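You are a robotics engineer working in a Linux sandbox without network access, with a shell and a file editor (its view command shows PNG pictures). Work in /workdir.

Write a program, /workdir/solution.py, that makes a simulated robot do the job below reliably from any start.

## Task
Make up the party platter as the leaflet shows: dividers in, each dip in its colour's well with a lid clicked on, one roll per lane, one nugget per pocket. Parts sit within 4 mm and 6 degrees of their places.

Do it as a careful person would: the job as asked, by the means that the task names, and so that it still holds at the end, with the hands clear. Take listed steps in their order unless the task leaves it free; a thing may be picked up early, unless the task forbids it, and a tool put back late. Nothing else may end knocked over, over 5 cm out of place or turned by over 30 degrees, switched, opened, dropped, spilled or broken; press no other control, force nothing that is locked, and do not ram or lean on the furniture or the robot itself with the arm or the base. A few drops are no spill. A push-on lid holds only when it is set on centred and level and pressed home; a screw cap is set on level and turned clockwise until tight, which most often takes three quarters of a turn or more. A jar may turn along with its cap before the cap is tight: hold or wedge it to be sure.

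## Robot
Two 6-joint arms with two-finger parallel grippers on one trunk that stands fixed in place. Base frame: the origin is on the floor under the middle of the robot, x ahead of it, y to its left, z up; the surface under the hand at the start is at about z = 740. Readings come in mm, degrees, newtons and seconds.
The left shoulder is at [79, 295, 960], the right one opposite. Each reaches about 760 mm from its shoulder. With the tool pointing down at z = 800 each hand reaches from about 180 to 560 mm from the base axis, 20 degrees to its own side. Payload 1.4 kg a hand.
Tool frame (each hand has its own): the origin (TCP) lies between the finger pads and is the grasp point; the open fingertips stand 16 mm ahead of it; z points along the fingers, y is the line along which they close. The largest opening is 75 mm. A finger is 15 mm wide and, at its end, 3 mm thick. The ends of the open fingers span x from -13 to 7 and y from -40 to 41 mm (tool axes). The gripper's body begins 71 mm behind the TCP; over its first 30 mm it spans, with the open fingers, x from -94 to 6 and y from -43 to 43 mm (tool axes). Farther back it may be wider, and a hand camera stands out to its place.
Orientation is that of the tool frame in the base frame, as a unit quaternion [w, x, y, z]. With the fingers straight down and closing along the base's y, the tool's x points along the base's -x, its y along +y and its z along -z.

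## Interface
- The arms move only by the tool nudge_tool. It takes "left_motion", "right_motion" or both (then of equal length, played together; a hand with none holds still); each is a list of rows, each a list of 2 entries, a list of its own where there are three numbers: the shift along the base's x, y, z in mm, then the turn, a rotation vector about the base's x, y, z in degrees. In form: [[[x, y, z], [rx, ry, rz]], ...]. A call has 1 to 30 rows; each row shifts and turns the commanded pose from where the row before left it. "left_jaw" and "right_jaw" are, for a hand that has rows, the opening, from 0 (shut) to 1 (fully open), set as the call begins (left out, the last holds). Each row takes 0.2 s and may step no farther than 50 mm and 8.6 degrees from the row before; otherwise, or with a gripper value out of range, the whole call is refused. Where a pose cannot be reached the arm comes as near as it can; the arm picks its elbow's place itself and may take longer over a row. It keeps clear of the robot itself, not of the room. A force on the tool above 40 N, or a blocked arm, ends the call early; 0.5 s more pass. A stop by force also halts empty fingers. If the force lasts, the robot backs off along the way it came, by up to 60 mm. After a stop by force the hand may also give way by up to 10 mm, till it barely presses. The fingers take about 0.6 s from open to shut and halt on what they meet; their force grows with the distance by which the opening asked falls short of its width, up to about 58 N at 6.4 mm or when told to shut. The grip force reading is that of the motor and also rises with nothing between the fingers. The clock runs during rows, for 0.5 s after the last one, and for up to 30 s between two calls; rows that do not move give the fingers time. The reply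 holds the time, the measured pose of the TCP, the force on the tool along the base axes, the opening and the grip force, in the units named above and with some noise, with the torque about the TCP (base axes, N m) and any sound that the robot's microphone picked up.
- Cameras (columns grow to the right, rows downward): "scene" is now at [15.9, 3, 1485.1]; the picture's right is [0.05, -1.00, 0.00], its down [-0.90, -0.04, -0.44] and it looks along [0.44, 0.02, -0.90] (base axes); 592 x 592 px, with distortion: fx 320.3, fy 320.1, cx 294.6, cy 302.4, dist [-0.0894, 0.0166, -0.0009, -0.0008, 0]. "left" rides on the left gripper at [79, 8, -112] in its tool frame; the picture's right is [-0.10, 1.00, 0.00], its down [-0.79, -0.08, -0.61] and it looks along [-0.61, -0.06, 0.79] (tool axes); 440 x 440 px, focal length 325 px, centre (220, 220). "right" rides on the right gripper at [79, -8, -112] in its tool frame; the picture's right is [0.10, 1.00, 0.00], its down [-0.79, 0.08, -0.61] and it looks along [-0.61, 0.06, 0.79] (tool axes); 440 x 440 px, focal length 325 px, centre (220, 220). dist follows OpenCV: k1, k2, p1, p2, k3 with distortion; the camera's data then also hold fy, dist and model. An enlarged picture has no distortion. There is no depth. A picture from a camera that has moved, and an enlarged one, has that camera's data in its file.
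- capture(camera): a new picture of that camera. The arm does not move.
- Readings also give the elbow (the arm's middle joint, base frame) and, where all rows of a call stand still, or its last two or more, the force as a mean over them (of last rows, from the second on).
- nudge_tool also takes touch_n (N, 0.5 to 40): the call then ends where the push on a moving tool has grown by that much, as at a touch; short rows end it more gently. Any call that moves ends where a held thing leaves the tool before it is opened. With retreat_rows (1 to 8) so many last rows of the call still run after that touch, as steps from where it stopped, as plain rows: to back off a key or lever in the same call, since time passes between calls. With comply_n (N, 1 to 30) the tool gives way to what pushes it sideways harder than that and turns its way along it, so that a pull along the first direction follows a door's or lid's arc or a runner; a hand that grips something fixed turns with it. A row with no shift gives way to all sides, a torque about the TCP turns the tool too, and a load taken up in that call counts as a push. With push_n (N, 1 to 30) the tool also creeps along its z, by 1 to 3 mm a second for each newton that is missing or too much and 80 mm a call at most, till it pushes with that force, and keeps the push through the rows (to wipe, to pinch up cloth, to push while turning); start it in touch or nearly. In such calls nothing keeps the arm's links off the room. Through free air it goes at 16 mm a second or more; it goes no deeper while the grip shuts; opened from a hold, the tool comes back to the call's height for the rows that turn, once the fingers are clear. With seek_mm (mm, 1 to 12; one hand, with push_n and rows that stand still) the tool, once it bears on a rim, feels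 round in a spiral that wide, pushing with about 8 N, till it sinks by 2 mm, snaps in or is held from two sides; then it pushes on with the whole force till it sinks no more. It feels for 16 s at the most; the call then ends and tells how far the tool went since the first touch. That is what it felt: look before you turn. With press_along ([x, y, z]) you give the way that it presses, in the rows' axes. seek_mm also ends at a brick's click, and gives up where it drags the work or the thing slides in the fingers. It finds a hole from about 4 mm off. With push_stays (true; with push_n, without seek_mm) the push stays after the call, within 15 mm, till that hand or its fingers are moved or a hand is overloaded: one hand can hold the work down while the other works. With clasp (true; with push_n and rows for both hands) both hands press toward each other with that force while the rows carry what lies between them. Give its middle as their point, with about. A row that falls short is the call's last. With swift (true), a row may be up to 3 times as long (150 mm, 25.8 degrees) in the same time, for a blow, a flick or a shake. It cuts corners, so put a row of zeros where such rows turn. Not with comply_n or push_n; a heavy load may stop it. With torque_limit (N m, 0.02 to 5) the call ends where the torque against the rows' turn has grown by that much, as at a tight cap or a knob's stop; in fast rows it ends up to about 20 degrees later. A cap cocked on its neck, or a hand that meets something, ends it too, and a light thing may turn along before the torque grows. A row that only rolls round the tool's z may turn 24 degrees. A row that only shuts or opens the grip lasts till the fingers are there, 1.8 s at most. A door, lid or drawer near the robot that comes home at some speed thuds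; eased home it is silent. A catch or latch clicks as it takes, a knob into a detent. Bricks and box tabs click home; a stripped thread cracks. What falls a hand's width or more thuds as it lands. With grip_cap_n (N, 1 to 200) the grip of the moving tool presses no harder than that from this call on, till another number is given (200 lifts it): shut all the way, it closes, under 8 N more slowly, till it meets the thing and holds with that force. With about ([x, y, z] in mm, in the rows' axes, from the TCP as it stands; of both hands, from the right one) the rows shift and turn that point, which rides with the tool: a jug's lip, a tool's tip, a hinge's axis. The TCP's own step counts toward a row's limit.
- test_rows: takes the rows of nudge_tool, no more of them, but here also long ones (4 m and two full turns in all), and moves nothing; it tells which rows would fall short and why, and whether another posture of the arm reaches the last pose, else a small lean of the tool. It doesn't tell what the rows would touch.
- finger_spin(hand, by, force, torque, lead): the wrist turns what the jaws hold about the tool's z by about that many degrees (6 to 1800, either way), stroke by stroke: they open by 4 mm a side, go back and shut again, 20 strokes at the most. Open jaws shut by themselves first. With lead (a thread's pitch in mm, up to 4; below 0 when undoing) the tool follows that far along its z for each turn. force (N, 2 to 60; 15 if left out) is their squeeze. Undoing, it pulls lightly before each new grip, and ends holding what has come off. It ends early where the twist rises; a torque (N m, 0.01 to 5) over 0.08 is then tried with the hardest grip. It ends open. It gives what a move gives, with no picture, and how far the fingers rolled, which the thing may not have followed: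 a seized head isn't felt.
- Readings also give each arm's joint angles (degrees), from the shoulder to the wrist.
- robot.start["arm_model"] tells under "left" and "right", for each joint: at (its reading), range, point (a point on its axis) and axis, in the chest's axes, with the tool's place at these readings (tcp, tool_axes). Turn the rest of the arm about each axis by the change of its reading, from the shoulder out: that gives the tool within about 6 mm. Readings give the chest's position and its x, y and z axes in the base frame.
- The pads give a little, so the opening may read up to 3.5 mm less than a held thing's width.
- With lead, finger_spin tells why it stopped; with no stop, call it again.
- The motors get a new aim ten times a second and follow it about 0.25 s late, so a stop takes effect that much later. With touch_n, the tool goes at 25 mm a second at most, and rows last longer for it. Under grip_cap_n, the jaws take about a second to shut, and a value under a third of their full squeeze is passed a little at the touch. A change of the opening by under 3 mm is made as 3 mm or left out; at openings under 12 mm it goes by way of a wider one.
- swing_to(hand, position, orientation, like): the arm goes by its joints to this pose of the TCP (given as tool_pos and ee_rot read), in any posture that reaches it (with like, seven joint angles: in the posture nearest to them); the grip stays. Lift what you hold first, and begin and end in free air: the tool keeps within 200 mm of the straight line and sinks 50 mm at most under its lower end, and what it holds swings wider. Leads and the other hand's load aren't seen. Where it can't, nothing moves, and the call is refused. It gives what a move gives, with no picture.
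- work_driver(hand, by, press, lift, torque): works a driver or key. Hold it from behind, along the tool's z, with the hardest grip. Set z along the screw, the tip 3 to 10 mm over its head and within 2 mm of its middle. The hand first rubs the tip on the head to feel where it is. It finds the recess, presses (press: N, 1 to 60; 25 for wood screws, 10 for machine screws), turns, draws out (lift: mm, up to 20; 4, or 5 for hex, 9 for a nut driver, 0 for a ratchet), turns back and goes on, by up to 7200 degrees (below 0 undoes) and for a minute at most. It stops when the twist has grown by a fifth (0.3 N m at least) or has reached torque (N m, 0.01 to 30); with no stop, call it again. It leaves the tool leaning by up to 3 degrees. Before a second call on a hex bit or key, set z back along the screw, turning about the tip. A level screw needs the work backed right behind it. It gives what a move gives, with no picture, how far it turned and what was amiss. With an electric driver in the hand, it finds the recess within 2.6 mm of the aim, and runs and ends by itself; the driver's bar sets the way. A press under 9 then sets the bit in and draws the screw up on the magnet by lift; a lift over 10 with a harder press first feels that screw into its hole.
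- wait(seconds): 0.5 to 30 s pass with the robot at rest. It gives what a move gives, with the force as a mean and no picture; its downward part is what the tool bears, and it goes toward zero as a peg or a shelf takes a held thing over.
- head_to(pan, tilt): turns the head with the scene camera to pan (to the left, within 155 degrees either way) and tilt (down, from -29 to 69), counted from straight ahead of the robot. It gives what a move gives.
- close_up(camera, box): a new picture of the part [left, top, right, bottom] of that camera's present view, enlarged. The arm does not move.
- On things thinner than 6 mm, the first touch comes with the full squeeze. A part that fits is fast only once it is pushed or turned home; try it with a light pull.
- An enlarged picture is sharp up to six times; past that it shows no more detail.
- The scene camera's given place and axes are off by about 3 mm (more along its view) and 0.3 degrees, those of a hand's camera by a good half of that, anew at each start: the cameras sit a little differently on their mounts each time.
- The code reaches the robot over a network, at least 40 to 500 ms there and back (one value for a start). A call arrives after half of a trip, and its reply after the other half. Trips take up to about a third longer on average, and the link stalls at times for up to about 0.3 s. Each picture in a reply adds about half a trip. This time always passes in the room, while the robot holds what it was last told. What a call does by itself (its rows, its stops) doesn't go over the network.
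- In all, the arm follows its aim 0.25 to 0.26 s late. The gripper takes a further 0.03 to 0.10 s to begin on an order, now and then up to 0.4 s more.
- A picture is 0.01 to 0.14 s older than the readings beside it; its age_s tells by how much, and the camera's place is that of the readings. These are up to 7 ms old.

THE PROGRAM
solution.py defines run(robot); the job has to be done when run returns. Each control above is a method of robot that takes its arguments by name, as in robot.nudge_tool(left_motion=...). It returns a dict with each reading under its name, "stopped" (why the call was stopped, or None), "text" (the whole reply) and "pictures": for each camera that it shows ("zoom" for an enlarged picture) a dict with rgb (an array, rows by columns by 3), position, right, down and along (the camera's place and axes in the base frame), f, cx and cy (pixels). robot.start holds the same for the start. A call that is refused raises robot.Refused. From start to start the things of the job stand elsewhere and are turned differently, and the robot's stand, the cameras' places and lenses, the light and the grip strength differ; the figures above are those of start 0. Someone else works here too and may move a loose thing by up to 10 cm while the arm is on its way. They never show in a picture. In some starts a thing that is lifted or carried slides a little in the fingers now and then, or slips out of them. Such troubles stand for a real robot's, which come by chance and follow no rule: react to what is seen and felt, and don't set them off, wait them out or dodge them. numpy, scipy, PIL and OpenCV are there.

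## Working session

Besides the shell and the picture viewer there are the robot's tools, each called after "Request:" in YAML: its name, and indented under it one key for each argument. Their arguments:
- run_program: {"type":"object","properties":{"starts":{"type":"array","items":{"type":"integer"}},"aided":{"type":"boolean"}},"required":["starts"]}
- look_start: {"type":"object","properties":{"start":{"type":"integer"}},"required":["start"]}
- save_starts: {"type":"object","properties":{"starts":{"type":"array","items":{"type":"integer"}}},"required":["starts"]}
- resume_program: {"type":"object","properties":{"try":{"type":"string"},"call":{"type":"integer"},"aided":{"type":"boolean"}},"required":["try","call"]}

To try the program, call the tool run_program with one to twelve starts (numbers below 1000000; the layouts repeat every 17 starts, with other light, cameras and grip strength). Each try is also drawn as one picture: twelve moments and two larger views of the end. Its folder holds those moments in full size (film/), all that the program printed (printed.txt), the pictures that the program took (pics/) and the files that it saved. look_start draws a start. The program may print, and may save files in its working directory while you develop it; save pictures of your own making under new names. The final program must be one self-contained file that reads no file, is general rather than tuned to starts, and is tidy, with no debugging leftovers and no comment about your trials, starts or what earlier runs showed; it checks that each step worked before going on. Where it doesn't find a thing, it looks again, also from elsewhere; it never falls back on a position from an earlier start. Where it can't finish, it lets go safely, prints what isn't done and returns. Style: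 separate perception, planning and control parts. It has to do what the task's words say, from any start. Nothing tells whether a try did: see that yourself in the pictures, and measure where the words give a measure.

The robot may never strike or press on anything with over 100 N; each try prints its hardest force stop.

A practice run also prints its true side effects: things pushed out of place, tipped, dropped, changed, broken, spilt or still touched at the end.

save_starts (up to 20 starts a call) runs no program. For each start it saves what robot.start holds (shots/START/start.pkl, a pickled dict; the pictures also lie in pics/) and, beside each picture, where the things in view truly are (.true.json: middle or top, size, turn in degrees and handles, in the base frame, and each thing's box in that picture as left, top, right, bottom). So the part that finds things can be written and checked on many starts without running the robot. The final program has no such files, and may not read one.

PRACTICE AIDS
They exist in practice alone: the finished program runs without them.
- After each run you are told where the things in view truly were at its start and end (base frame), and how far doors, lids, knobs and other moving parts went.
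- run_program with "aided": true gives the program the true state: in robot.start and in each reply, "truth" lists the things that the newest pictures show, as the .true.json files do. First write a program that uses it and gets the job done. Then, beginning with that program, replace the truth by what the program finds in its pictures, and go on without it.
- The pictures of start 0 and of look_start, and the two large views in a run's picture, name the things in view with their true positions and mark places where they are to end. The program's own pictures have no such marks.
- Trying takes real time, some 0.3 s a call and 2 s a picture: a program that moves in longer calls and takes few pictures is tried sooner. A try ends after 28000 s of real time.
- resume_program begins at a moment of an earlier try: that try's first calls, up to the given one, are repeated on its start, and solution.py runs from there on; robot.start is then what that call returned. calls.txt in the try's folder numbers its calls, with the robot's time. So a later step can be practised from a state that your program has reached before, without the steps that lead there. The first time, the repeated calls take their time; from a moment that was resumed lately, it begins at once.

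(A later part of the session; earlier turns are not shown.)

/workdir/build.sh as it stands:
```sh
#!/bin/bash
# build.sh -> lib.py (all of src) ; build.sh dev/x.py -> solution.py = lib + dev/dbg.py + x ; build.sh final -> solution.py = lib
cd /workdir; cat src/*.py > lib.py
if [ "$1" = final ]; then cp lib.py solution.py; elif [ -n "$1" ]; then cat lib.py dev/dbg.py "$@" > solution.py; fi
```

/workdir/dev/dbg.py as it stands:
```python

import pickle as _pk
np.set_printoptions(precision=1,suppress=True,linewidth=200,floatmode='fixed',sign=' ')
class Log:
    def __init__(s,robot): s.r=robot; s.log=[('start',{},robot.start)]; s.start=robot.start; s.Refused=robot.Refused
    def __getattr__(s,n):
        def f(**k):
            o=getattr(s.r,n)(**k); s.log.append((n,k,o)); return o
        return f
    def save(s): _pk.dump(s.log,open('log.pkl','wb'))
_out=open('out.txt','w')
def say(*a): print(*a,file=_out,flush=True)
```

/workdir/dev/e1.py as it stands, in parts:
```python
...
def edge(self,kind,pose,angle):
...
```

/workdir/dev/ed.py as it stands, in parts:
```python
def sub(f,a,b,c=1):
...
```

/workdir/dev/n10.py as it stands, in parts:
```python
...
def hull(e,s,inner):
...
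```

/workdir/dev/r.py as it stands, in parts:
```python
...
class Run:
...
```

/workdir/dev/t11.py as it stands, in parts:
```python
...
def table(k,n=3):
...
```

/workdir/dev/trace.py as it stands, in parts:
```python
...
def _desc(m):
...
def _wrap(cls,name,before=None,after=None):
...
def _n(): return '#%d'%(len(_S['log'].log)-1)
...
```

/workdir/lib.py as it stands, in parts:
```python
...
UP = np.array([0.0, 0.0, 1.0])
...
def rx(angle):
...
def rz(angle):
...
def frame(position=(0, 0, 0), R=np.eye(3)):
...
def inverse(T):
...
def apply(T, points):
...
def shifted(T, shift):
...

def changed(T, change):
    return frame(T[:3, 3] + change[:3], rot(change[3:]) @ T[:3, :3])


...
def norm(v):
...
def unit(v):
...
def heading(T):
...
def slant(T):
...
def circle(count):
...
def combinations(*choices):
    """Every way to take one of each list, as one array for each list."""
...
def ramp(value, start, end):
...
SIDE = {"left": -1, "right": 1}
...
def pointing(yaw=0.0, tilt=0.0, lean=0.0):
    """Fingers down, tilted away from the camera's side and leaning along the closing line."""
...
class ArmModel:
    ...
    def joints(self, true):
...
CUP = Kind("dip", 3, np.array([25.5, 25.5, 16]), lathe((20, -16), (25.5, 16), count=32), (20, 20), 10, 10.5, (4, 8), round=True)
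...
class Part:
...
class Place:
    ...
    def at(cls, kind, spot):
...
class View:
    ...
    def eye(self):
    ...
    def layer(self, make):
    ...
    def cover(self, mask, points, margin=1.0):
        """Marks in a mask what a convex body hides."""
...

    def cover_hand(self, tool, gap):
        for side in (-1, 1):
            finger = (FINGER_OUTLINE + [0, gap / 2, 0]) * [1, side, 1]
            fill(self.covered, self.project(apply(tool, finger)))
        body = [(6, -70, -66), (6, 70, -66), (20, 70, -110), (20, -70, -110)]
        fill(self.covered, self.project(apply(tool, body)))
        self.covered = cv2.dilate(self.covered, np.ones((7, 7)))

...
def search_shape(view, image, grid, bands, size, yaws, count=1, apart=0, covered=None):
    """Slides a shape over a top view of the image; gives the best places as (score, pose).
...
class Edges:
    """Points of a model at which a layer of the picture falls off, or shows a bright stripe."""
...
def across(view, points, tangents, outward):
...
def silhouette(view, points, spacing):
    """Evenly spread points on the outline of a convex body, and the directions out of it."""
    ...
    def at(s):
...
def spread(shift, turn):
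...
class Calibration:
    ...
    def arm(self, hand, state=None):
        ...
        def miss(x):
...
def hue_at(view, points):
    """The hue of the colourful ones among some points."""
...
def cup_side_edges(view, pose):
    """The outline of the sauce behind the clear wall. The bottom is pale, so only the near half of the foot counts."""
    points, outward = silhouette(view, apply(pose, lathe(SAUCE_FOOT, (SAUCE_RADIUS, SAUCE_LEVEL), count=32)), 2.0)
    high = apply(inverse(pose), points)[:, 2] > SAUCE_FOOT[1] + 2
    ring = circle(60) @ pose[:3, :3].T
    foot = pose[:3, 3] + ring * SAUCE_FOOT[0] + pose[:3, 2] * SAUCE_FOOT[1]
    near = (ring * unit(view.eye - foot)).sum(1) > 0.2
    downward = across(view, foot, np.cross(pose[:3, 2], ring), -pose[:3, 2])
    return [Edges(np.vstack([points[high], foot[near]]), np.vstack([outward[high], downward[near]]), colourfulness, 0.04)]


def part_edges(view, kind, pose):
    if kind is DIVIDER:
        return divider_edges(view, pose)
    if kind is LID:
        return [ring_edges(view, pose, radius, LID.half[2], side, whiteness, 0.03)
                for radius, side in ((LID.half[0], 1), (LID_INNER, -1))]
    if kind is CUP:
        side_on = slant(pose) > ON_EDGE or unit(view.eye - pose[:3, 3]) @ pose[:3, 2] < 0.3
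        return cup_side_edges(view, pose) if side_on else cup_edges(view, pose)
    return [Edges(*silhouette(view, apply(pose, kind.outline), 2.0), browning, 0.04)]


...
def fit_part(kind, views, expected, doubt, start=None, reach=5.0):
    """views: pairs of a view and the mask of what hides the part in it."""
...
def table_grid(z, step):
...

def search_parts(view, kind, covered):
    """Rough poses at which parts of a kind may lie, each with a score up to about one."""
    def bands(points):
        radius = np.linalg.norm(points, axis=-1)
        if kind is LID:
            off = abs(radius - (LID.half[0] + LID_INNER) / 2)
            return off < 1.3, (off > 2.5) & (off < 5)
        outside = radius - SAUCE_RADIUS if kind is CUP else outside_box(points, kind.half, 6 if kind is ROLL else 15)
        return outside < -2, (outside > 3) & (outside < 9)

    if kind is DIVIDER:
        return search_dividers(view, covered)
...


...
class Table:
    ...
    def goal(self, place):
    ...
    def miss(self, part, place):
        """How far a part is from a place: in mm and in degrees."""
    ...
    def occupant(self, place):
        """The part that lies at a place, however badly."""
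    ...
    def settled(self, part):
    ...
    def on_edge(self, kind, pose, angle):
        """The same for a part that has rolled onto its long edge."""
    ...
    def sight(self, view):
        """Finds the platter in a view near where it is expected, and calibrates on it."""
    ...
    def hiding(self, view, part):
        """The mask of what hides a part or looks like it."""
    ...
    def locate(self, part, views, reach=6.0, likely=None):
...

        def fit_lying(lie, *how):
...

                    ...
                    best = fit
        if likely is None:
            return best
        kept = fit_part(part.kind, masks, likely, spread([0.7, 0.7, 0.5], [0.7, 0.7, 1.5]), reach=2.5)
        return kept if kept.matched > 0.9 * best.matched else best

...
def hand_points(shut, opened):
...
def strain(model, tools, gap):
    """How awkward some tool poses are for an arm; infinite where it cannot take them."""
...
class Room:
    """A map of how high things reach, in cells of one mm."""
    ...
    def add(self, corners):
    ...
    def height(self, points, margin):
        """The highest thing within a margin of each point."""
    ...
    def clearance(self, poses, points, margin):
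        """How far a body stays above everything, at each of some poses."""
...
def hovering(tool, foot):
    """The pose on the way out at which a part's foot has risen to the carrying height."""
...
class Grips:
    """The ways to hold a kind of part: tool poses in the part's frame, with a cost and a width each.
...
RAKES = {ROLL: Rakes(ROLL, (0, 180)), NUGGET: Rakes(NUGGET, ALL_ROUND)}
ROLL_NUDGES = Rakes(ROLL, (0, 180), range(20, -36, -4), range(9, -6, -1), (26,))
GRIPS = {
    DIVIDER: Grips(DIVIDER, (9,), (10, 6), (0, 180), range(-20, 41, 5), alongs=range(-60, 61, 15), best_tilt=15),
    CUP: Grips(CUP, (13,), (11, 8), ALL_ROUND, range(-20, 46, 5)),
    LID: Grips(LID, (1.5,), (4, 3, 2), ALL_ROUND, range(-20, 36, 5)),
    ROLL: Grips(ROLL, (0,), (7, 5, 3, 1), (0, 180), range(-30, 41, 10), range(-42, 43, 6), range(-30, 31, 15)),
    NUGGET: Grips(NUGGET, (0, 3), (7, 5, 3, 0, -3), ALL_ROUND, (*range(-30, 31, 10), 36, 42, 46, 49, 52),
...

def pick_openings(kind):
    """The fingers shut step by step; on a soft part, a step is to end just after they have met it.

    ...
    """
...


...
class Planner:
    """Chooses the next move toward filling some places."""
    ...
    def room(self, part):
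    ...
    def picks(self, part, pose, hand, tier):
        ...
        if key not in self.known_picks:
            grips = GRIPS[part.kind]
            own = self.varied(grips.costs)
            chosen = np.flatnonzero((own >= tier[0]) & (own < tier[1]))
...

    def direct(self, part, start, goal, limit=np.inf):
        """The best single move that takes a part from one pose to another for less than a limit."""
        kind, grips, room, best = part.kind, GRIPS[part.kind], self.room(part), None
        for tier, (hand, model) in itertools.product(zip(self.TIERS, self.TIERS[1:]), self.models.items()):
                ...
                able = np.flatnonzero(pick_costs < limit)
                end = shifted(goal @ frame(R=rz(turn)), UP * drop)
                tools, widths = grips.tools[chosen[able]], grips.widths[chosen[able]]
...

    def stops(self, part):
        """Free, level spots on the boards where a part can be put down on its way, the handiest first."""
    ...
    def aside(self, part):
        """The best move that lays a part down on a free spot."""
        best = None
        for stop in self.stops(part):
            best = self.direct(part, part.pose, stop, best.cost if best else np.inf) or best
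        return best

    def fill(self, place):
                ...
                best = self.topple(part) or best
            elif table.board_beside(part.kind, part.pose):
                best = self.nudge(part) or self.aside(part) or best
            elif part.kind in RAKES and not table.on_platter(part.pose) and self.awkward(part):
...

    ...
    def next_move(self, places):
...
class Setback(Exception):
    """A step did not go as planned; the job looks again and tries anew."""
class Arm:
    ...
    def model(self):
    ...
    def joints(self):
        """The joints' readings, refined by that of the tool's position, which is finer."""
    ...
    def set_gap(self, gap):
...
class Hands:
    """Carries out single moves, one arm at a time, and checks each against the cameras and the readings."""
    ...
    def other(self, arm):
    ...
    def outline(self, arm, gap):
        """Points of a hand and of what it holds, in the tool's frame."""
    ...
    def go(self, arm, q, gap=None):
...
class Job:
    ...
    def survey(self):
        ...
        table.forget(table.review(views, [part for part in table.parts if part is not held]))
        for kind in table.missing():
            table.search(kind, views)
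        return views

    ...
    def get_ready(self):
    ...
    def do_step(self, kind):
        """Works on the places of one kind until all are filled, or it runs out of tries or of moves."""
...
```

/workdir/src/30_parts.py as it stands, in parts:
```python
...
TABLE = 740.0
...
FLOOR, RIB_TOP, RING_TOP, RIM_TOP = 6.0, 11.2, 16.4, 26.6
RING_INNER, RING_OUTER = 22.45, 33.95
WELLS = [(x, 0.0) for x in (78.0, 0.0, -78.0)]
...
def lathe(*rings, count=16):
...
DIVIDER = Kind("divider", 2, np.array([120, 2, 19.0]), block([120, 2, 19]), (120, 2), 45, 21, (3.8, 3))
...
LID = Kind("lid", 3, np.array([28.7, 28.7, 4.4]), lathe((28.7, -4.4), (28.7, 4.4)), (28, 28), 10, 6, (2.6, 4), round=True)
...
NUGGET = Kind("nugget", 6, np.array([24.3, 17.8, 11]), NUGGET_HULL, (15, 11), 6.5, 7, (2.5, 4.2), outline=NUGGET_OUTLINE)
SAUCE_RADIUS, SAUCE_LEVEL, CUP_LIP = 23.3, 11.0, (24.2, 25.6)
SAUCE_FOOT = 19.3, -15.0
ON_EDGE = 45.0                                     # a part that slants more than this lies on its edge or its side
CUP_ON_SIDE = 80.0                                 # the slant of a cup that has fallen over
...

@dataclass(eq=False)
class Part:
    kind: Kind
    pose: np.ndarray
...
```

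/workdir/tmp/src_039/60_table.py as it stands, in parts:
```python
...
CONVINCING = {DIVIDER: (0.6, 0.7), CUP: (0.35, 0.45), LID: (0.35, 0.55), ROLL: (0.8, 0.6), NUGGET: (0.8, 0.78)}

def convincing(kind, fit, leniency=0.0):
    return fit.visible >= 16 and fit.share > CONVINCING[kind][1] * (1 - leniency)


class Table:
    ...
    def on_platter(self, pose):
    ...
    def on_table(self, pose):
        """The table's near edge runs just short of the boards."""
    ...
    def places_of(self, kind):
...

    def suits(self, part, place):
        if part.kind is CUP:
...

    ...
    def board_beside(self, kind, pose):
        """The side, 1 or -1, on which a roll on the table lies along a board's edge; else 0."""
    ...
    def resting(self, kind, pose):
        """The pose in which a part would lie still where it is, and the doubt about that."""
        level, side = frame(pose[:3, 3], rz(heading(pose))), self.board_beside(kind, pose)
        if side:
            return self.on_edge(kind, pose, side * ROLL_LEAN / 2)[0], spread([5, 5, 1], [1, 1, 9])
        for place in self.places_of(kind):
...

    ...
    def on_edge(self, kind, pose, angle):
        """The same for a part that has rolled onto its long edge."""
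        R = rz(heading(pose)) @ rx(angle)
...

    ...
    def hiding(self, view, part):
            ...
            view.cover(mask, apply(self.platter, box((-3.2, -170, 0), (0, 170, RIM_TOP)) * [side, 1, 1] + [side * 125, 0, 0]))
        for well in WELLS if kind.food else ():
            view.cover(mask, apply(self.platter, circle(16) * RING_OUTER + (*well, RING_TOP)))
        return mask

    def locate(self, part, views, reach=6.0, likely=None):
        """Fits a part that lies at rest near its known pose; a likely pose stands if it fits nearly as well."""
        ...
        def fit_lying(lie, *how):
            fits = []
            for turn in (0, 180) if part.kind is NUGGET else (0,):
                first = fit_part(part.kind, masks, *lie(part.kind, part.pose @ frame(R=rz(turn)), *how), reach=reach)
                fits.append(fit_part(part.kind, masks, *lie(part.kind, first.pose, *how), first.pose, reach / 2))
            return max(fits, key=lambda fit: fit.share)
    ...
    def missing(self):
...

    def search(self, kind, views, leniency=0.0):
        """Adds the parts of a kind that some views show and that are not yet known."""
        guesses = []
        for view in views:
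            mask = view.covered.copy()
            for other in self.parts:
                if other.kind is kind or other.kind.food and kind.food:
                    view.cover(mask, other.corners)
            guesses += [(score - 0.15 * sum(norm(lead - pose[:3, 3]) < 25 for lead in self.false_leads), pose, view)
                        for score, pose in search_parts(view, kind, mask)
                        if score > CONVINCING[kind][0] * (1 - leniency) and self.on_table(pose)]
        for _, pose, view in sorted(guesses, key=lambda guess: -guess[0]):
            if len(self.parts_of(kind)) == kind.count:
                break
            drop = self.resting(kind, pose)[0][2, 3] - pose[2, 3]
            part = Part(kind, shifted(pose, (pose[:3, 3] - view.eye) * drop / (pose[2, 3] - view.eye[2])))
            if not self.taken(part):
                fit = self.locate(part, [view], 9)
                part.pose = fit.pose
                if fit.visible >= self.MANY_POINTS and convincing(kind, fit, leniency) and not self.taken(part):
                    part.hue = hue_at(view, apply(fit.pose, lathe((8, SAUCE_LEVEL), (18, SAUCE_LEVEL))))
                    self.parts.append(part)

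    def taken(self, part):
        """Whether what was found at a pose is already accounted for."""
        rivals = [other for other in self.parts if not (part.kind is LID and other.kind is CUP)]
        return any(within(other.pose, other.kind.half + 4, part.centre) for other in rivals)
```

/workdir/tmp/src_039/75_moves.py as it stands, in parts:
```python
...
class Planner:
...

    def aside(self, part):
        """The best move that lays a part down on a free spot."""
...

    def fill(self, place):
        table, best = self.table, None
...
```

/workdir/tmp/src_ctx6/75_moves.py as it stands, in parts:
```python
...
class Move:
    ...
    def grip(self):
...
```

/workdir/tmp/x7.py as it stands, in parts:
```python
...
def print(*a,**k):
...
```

View /workdir/tmp/a.png

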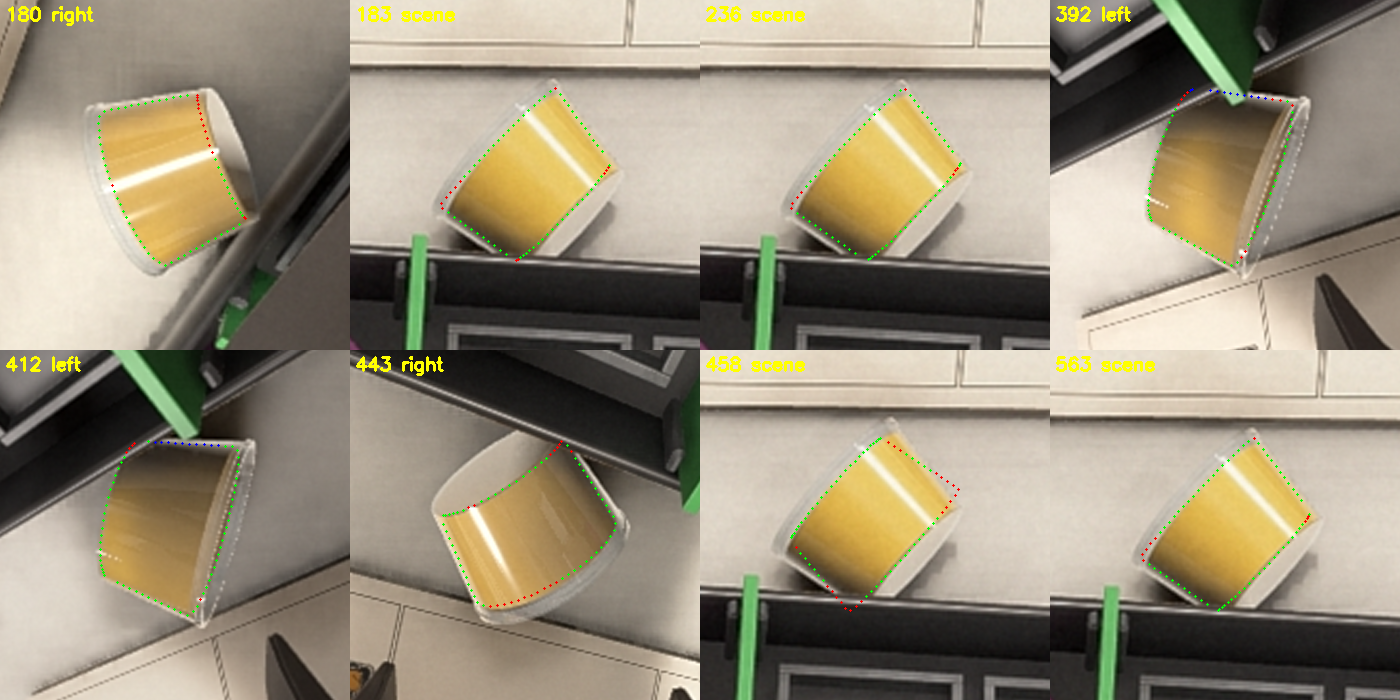

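```bash
cd /workdir/dev; cat > t1.py <<'E'
from r import *
import lib
R=Run('039_start155'); ims=[]
V=[]
for n in (180,183,392,443):
    T,v,arms=R.at(n); print(T.sight(v))
    T.parts=[p for p in T.parts if not(p.kind is CUP and not T.settled(p))]
    part=Part(CUP,frame((504,-40,762),rz(142)@rx(80))); V.append((T,v,T.hiding(v,part)))
out=[]
for rf,zf,rt,zt in itertools.product((18,18.7,19.4),(-16,-15),(22.5,23.3),(10,11,12)):
    lib.SAUCE_FOOT=(rf,zf); lib.SAUCE_RADIUS=rt; lib.SAUCE_LEVEL=zt
    fs=[fit_part(CUP,[(v,m)],T.on_edge(CUP,part.pose,80)[0],spread([5,5,1.5],[3,3,9]),reach=5) for T,v,m in V]
    out.append((sum(f.share for f in fs),rf,zf,rt,zt,[(f.matched,f.visible,round(slant(f.pose))) for f in fs]))
for o in sorted(out)[::-1][:8]: print(o)
E
python3 t1.py
```

```text
True
True
True
False
(3.6372916666666666, 18, -16, 22.5, 11, [(68, 75, 80), (72, 75, 80), (57, 64, 80), (66, 75, 80)])
(3.621538461538462, 18, -15, 22.5, 12, [(70, 75, 80), (72, 75, 80), (56, 65, 80), (65, 75, 80)])
(3.5972916666666666, 18.7, -15, 22.5, 12, [(72, 75, 80), (69, 75, 79), (57, 64, 79), (62, 75, 79)])
(3.5660416666666666, 18.7, -16, 22.5, 11, [(71, 75, 80), (70, 75, 79), (55, 64, 79), (62, 75, 78)])
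(3.548483095851517, 18, -16, 22.5, 12, [(74, 77, 82), (68, 76, 81), (56, 65, 81), (64, 77, 81)])
(3.547925853485064, 18.7, -15, 23.3, 12, [(72, 76, 80), (69, 74, 78), (53, 64, 80), (63, 75, 78)])
(3.5281376518218623, 18.7, -16, 22.5, 12, [(69, 76, 80), (71, 76, 80), (54, 65, 81), (65, 76, 80)])
(3.5148026315789473, 18, -16, 23.3, 11, [(71, 76, 81), (70, 76, 80), (54, 64, 80), (62, 76, 80)])
```

```bash
cd /workdir && python3 - <<'E'
import sys; sys.path[:0]=['dev']
from ed import *
sub('30','''SAUCE_FOOT = 19.3, -15.0
''','''SAUCE_SIDE = (18.3, -15.7), (22.6, 11.5)           # its foot and its top, as seen through the cup's wall
''')
sub('30','''@dataclass(eq=False)
class Part:
''','''def fallen(kind, pose):
    return kind is CUP and slant(pose) > ON_EDGE


@dataclass(eq=False)
class Part:
''')
sub('55','''    points, outward = silhouette(view, apply(pose, lathe(SAUCE_FOOT, (SAUCE_RADIUS, SAUCE_LEVEL), count=32)), 2.0)
    high = apply(inverse(pose), points)[:, 2] > SAUCE_FOOT[1] + 2
    ring = circle(60) @ pose[:3, :3].T
    foot = pose[:3, 3] + ring * SAUCE_FOOT[0] + pose[:3, 2] * SAUCE_FOOT[1]
    near = (ring * unit(view.eye - foot)).sum(1) > 0.2
    downward = across(view, foot, np.cross(pose[:3, 2], ring), -pose[:3, 2])
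    return [Edges(np.vstack([points[high], foot[near]]), np.vstack([outward[high], downward[near]]), colourfulness, 0.04)]
''','''    body, ring = apply(pose, lathe(*SAUCE_SIDE, count=60)), circle(60) @ pose[:3, :3].T
    points, outward = silhouette(view, body, 2.0)
    high = apply(inverse(pose), points)[:, 2] > SAUCE_SIDE[0][1] + 2
    near = ring @ unit(view.eye - pose[:3, 3]) > 0.2
    foot = body[:60][near]
    return [Edges(points[high], outward[high], colourfulness, 0.04),
            Edges(foot, across(view, foot, np.cross(pose[:3, 2], ring[near]), -pose[:3, 2]), colourfulness, 0.04)]
''')
sub('55','''side_on = slant(pose) > ON_EDGE or unit''','''side_on = fallen(kind, pose) or unit''')
sub('55','''def search_parts(view, kind, covered):
''','''def search_fallen_cups(view, covered):
    """Patches of colour of about a cup's size, each taken for a cup on its side."""
    def bands(points):
        radius = np.linalg.norm(points, axis=-1)
        return radius < 15, abs(radius - 33) < 3

    image = ramp(view.layer(colourfulness), 0.25, 0.45)
    found = search_shape(view, image, table_grid(TABLE + CUP.half[0], 2), bands, 36, [0], 3, 40, covered)
    return [(score, pose @ frame(R=rx(CUP_ON_SIDE))) for score, pose in found]


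def search_parts(view, kind, covered):
''')
sub('60','''def convincing(kind, fit, leniency=0.0):
    return fit.visible >= 16 and fit.share > CONVINCING[kind][1] * (1 - leniency)
''','''def convincing(kind, fit, leniency=0.0):
    least = 0.65 if fallen(kind, fit.pose) else CONVINCING[kind][1]
    return fit.visible >= 16 and fit.share > least * (1 - leniency)
''')
sub('60','''        if side:
            return self.on_edge(''','''        if fallen(kind, pose):
            return self.on_edge(kind, pose, CUP_ON_SIDE)
        if side:
            return self.on_edge(''')
sub('60','''        """The same for a part that has rolled onto its long edge."""''','''        """The same for a part that has rolled onto its long edge or its side."""''')
sub('60','''            for turn in (0, 180) if part.kind is NUGGET else (0,):
                first = fit_part(part.kind, masks, *lie(part.kind, part.pose @ frame(R=rz(turn)), *how), reach=reach)
''','''            for turn in range(0, 360, 30 if fallen(part.kind, part.pose) else 180 if part.kind is NUGGET else 360):
                first = fit_part(part.kind, masks, *lie(part.kind, turned(part.pose, turn), *how), reach=reach)
''')
sub('10','''def changed(T, change):''','''def turned(T, angle):
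    """A pose turned about the upright through its origin."""
    return frame(T[:3, 3], rz(angle) @ T[:3, :3])


def changed(T, change):''')
s=open('src/60_table.py').read()
a=s.index('    def search(self, kind, views, leniency=0.0):'); b=s.index('    def taken(self, part):')
s=s[:a]+'''    def search(self, kind, views, leniency=0.0):
        """Adds the parts of a kind that some views show and that are not yet known."""
        alike = [other.corners for other in self.parts if other.kind is kind or other.kind.food and kind.food]
        self.adopt(kind, [(*guess, view) for view in views for guess in search_parts(view, kind, view.without(alike))], leniency)

    def search_fallen(self, views):
        """The same for cups that lie on their side."""
        coloured = [part.corners for part in self.parts if part.kind is not LID] + self.rings()
        self.adopt(CUP, [(*guess, view) for view in views for guess in search_fallen_cups(view, view.without(coloured))])

    def adopt(self, kind, guesses, leniency=0.0):
        """Adds the parts that bear a closer look. Each guess is a score, a pose and the view that it comes from."""
        def rank(guess):
            return 0.15 * sum(norm(lead - guess[1][:3, 3]) < 25 for lead in self.false_leads) - guess[0]

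        for score, pose, view in sorted(guesses, key=rank):
            if score > CONVINCING[kind][0] * (1 - leniency) and self.on_table(pose) and kind in self.missing():
                drop = self.resting(kind, pose)[0][2, 3] - pose[2, 3]
                part = Part(kind, shifted(pose, (pose[:3, 3] - view.eye) * drop / (pose[2, 3] - view.eye[2])))
                if not self.taken(part):
                    fit = self.locate(part, [view], 9)
                    part.pose = fit.pose
                    if fit.visible >= self.MANY_POINTS and convincing(kind, fit, leniency) and not self.taken(part):
                        part.hue = hue_at(view, apply(fit.pose, lathe((8, SAUCE_LEVEL), (18, SAUCE_LEVEL))))
                        self.parts.append(part)

'''+s[b:]
open('src/60_table.py','w').write(s)
sub('60','''        for well in WELLS if kind.food else ():
            view.cover(mask, apply(self.platter, circle(16) * RING_OUTER + (*well, RING_TOP)))
''','''        for ring in self.rings() if kind.food else ():
            view.cover(mask, ring)
''')
sub('60','''    def suits(self, part, place):''','''    def rings(self):
        return [apply(self.platter, circle(16) * RING_OUTER + (*well, RING_TOP)) for well in WELLS]

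    def suits(self, part, place):''')
sub('40','''    def cover_hand(self, tool, gap):''','''    def without(self, bodies):
        """The mask of what is covered anyway or by some convex bodies."""
        mask = self.covered.copy()
        for points in bodies:
            self.cover(mask, points)
        return mask

    def cover_hand(self, tool, gap):''')
sub('90','''        for kind in table.missing():
            table.search(kind, views, leniency=0.3)
''','''        if CUP in table.missing():
            table.search_fallen(views)
        for kind in table.missing():
            table.search(kind, views, leniency=0.3)
''')
# planner
sub('75','''ROLL_NUDGES = ''','''FALLEN_CUP_GRIPS = Grips(CUP, (13,), (11, 8), (90, 270), range(-80, 86, 5))
ROLL_NUDGES = ''')
sub('75','''def pick_openings(kind):''','''def grips_for(kind, pose):
    return FALLEN_CUP_GRIPS if fallen(kind, pose) else GRIPS[kind]


def pick_openings(kind):''')
sub('75','''            grips = GRIPS[part.kind]
''','''            grips = grips_for(part.kind, pose)
''')
sub('75','''kind, grips, room, best = part.kind, GRIPS[part.kind], self.room(part), None''','''kind, grips, room, best = part.kind, grips_for(part.kind, start), self.room(part), None''')
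sub('75','''end = shifted(goal @ frame(R=rz(turn)), UP * drop)''','''end = shifted(turned(goal, turn), UP * drop)''')
sub('75','''        """The best move that lays a part down on a free spot."""
        best = None
        for stop in self.stops(part):
            best = self.direct(part, part.pose, stop, best.cost if best else np.inf) or best
        return best
''','''        """The best move that lays a part down on a free spot. A fallen cup may be let go at a slant: it rocks upright."""
        best = None
        for tip, stop in itertools.product((0, 17, 34) if fallen(part.kind, part.pose) else (0,), self.stops(part)):
            end = stop @ frame(UP * ((part.kind.hull @ -rx(tip)[2]).max() + part.kind.hull[:, 2].min()), rx(tip))
            best = self.direct(part, part.pose, end, best.cost if best else np.inf) or best
        return best
''')
sub('75','''            elif table.board_beside(part.kind, part.pose):
''','''            elif fallen(part.kind, part.pose):
                best = self.aside(part) or best
            elif table.board_beside(part.kind, part.pose):
''')
E
./build.sh; cd dev; cat > t1.py <<'E'
from r import *
exec(open('trace.py').read().split('def _wrap')[0])
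R=Run('039_start155'); ims=[]
for n in (180,183,236,392,412,443,458,563):
    T,v,arms=R.at(n); T.sight(v)
    T.parts=[p for p in T.parts if not(p.kind is CUP and not T.settled(p) and T.on_platter(p.pose))]
    k=len(T.parts); t=time.time(); T.search_fallen([v]); print(n,[(p.centre,round(heading(p.pose)),round(slant(p.pose)),round(p.hue),T.locate(p,[v]).share) for p in T.parts[k:]],time.time()-t)
    if n in (236,458):
        t=time.time(); m=Planner(T).next_move(T.places_of(CUP)[1:2]); print(m and _desc(m),m and slant(m.goal),time.time()-t)
E
python3 t1.py
```

```text
180 [] 0.07280087471008301
183 [(array([503.1, -40.7, 762.9]), 139, 80, 42, 0.9466666666666667)] 0.4762699604034424
236 [(array([503.3, -40.5, 762.9]), 141, 79, 42, 0.9333333333333333)] 0.4468986988067627
None None 0.20650291442871094
392 [] 0.07240915298461914
412 [(array([503.3, -40.0, 762.1]), 141, 79, 34, 0.9090909090909091)] 0.409071683883667
443 [] 0.05790376663208008
458 [] 0.07709884643554688
r dip(501,-41)->(350,33) c0.6 y0 t15 l0 a0 g51/66/60 0.0 0.1575322151184082
563 [(array([504.0, -42.4, 762.5]), 141, 79, 43, 0.9466666666666667)] 0.4369022846221924
```

```bash
cd /workdir/dev; cat > t2.py <<'E'
from r import *
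exec(open('trace.py').read().split('def _wrap')[0])
R=Run('039_start155'); ims=[]
T,v,arms=R.at(236); T.sight(v); T.search_fallen([v]); p=T.parts[-1]
P=Planner(T); G=FALLEN_CUP_GRIPS; print(T.leaflet[:3,3],heading(T.leaflet))
yaw,tilt,depth=combinations((90,270),range(-80,86,5),(11,8))
for hand in SIDE:
    tools=p.pose@G.tools
    st=strain(P.models[hand],tools,57); sh=strain(P.models[hand],hovering(tools,TABLE),57)
    cl=P.room(p).clearance(tools,hand_points(51,57),1)
    for k in range(0,len(yaw),2):
        if cl[k]>-8: print(hand,yaw[k],tilt[k],'world tilt',round(np.degrees(np.arcsin(tools[k][2,0]))),st[k].round(1),sh[k].round(1),cl[k].round(1))
print([s[:2,3] for s in P.stops(p)])
E
python3 t2.py
```

```text
[ 561.0   32.3  740.0] 4.5
left 90.0 -80.0 world tilt 1 inf inf 7.1
left 90.0 -75.0 world tilt -4 inf inf 8.9
left 90.0 -70.0 world tilt -9 inf inf 10.5
left 90.0 -65.0 world tilt -14 inf inf 11.8
left 90.0 -60.0 world tilt -19 inf inf 6.9
left 270.0 80.0 world tilt -1 inf inf 1.5
left 270.0 85.0 world tilt -6 inf inf 12.3
right 90.0 -80.0 world tilt 1 inf inf 7.1
right 90.0 -75.0 world tilt -4 inf inf 8.9
right 90.0 -70.0 world tilt -9 inf inf 10.5
right 90.0 -65.0 world tilt -14 inf inf 11.8
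right 90.0 -60.0 world tilt -19 inf inf 6.9
right 270.0 80.0 world tilt -1 inf inf 1.5
right 270.0 85.0 world tilt -6 inf inf 12.3
[array([ 325.0, -200.0]), array([ 350.0, -200.0]), array([ 375.0, -200.0]), array([ 275.0, -200.0]), array([ 250.0, -200.0])]
```

```bash
cd /workdir && python3 - <<'E'
import sys; sys.path[:0]=['dev']
from ed import *
s=open('src/75_moves.py').read()
a=s.index('    def aside(self, part):'); b=s.index('    def fill(self, place):')
s=s[:a]+'''    def aside(self, part, tip=0.0):
        """The best move that lays a part down on a free spot, tipped by some angle."""
        heights = np.array([UP, rx(tip)[2]]) @ part.kind.hull.T
        best, tipped = None, frame(UP * (heights[0].min() - heights[1].min()), rx(tip))
        for stop in self.stops(part):
            best = self.direct(part, part.pose, stop @ tipped, best.cost if best else np.inf) or best
        return best

    def stand_up(self, cup):
        """A move that rights a fallen cup; let go at a slant, it rocks upright. Failing that, one that brings it nearer."""
        return next(filter(None, (self.aside(cup, tip) for tip in (0, 17, 34, CUP_ON_SIDE))), None)

'''+s[b:]
open('src/75_moves.py','w').write(s)
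sub('75','''                best = self.aside(part) or best
            elif table.board''','''                best = self.stand_up(part) or best
            elif table.board''')
sub('75','range(-80, 86, 5))','range(-115, 126, 5))')
sub('60','''            for turn in range(0, 360, 30 if fallen(part.kind, part.pose) else 180 if part.kind is NUGGET else 360):
''','''            on_side = fallen(part.kind, lie(part.kind, part.pose, *how)[0])
            for turn in range(0, 360, 30 if on_side else 180 if part.kind is NUGGET else 360):
''')
sub('60','''        if likely is None:
            return best
''','''        if part.kind is CUP and best.visible and best.share < 0.7:
            fit = fit_lying(self.on_edge, CUP_ON_SIDE)
            best = fit if fit.share > best.share + 0.08 and convincing(CUP, fit) else best
        if likely is None:
            return best
''')
E
./build.sh; cd dev; cat > t2.py <<'E'
from r import *
exec(open('trace.py').read().split('def _wrap')[0])
rng=np.random.default_rng(0)
def trial(T,p,place):
    out=[]
    for _ in range(5):
        m=Planner(T).next_move([place])
        if not m: out.append('NONE'); break
        out.append('%s t%d c%.0f tip%d'%(m.hand[0],np.degrees(np.arctan2(*(np.array([1,-1])*[m.grip[0,2]+m.grip[1,2],m.grip[2,2]]))),m.cost,slant(m.goal)))
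        p.pose=T.resting(CUP,m.goal)[0]
        if m.place: break
    return out
R=Run('039_start155')
T,v,arms=R.at(236); T.sight(v); T.search_fallen([v]); p=T.parts[-1]; place=T.places_of(CUP)[1]
t=time.time(); print(trial(T,p,place),time.time()-t)
bad=0
for k in range(40):
    while True:
        pose=T.on_edge(CUP,frame((rng.uniform(230,520),rng.uniform(-330,100),0),rz(rng.uniform(0,360))),80)[0]
        c=apply(pose,CUP.hull)
        if (Room(T,without=p).height(c,0)<c[:,2]+4).all(): break
    p.pose=pose; o=trial(T,p,place); bad+='NONE' in o or len(o)==5; print(pose[:3,3],round(heading(pose)),T.on_platter(pose),o)
print(bad)
E
python3 t2.py
```

```text
['r t-95 c16 tip80', 'r t-40 c3 tip0', 'r t0 c0 tip0'] 1.2945592403411865
[ 414.7 -214.0  770.5] 15 False ['r t-40 c3 tip0', 'r t0 c0 tip0']
[ 501.2   20.8  762.5] 1 False ['NONE']
[ 478.6 -315.6  770.5] -97 False ['r t-24 c1 tip0', 'r t0 c0 tip0']
[266.0 -41.6 768.5] -127 True ['NONE']
[ 408.5 -165.0  770.5] -1 False ['r t-30 c1 tip0', 'r t0 c0 tip0']
[514.4 -35.2 762.5] -126 False ['r t-40 c5 tip0', 'r t0 c0 tip0']
[ 429.6 -162.8  770.5] 49 False ['r t-50 c5 tip0', 'r t0 c0 tip0']
[ 402.3 -184.7  770.5] 141 False ['r t-55 c5 tip0', 'r t0 c0 tip0']
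[ 488.2 -232.3  770.5] -136 False ['r t-24 c1 tip0', 'r t0 c0 tip0']
[ 460.9 -230.8  770.5] 19 False ['r t-35 c2 tip0', 'r t0 c0 tip0']
[ 398.3 -201.6  770.5] -118 False ['r t-30 c1 tip0', 'r t0 c0 tip0']
[ 357.7   80.5  778.9] 180 True ['l t-30 c1 tip0', 'l t0 c0 tip0']
[353.3 -63.3 768.5] -2 True ['r t-30 c1 tip0', 'r t0 c0 tip0']
[ 505.2 -132.2  762.5] -87 False ['r t-35 c2 tip0', 'r t0 c0 tip0']
[ 374.3 -102.4  768.5] -77 True ['NONE']
[ 500.3 -280.6  770.5] -98 False ['r t-30 c1 tip0', 'r t0 c0 tip0']
[ 393.0 -218.7  770.5] 87 False ['r t-55 c5 tip0', 'r t0 c0 tip0']
[ 487.6 -232.9  770.5] 45 False ['r t-65 c8 tip17', 'r t0 c0 tip0']
[313.6 -78.0 768.5] -161 True ['l t-35 c3 tip0', 'r t0 c0 tip0']
[464.8 -89.0 768.5] 104 True ['NONE']
[ 508.1 -171.2  770.5] -161 False ['r t-40 c3 tip0', 'r t0 c0 tip0']
[ 232.9 -173.0  770.5] 28 False ['r t-40 c3 tip0', 'r t0 c0 tip0']
[ 419.3 -212.2  770.5] -107 False ['r t-24 c1 tip0', 'r t0 c0 tip0']
[ 503.7 -275.5  770.5] -49 False ['r t-30 c1 tip0', 'r t0 c0 tip0']
[ 247.2 -166.3  770.5] 155 False ['l t-40 c6 tip0', 'r t0 c0 tip0']
[ 319.6 -214.0  770.5] -49 False ['r t-44 c5 tip0', 'r t0 c0 tip0']
[ 518.5 -194.1  770.5] 66 False ['r t-85 c12 tip34', 'r t0 c0 tip0']
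[ 507.9   68.1  762.5] -91 False ['r t-40 c3 tip0', 'r t0 c0 tip0']
[ 479.6 -223.7  770.5] 51 False ['r t-65 c8 tip17', 'r t0 c0 tip0']
[ 381.8 -291.8  770.5] -7 False ['r t-30 c2 tip0', 'r t0 c0 tip0']
[513.7 -76.4 762.5] 115 False ['r t-90 c17 tip34', 'r t0 c0 tip0']
[397.5 -71.0 773.7] -14 True ['r t-24 c1 tip0', 'r t0 c0 tip0']
[ 281.4 -163.1  770.5] 23 False ['r t-35 c2 tip0', 'r t0 c0 tip0']
[ 425.4 -193.3  770.5] -104 False ['r t-30 c2 tip0', 'r t0 c0 tip0']
[ 369.6   19.8  778.9] -143 True ['l t-24 c1 tip0', 'l t0 c0 tip0']
[ 472.1 -165.8  770.5] 117 False ['NONE']
[ 518.3    5.9  762.5] 175 False ['l t-24 c1 tip0', 'l t0 c0 tip0']
[ 262.7 -155.0  770.5] 0 False ['r t-30 c1 tip0', 'r t0 c0 tip0']
[ 512.5 -113.4  762.5] -89 False ['r t-35 c2 tip0', 'r t0 c0 tip0']
[ 433.5 -203.6  770.5] -84 False ['r t-24 c1 tip0', 'r t0 c0 tip0']
5
```

```bash
cd /workdir && cat > dev/x11.py <<'E'
_put=Hands.put; _D=set()
def _dropping(s,goal):
    L=s.load; p=L.move.part; arm=s.arms[L.move.hand]
    if p.kind is CUP and L.move.place and id(L.move.place) not in _D:
        _D.add(id(L.move.place)); rng=np.random.default_rng(int(abs(L.origin[0,3]*100)))
        for _ in range(200):
            f=rng.uniform(.25,.8); c=L.origin[:3,3]*(1-f)+goal[:3,3]*f; c[2]=TABLE+85
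            tool=frame(c,pointing(rng.uniform(-60,100),rng.uniform(40,55)))
            if np.isfinite(strain(arm.model,tool[None],75))[0] and Room(s.table,without=p).clearance(tool[None],s.outline(arm,75),12)[0]>6:
                s.go(arm,arm.model.joints(tool)); arm.set_gap(75); say(_n(),'DROPPED',c); raise Setback('test drop')
    return _put(s,goal)
Hands.put=_dropping
def _work(s):
    s.get_ready(); s.do_step(DIVIDER); s.steps_behind.add(DIVIDER); s.do_step(CUP)
Job.work=_work
def _rp2(s):
    T=s.table; print('dips',[np.round(T.miss(T.occupant(pl),pl),1).tolist() if T.occupant(pl) else None for pl in T.places_of(CUP)])
Job.report=_rp2
_wrap(Table,'search_fallen',lambda s,v:len(s.parts),lambda o,c,s,v:say(_n(),'fallen',[(p.centre,round(heading(p.pose)),round(slant(p.pose)),round(p.hue)) for p in s.parts[c:]]))
E
./build.sh dev/trace.py dev/x11.py; python3 -c "import solution"
```

```text
(no output)
```

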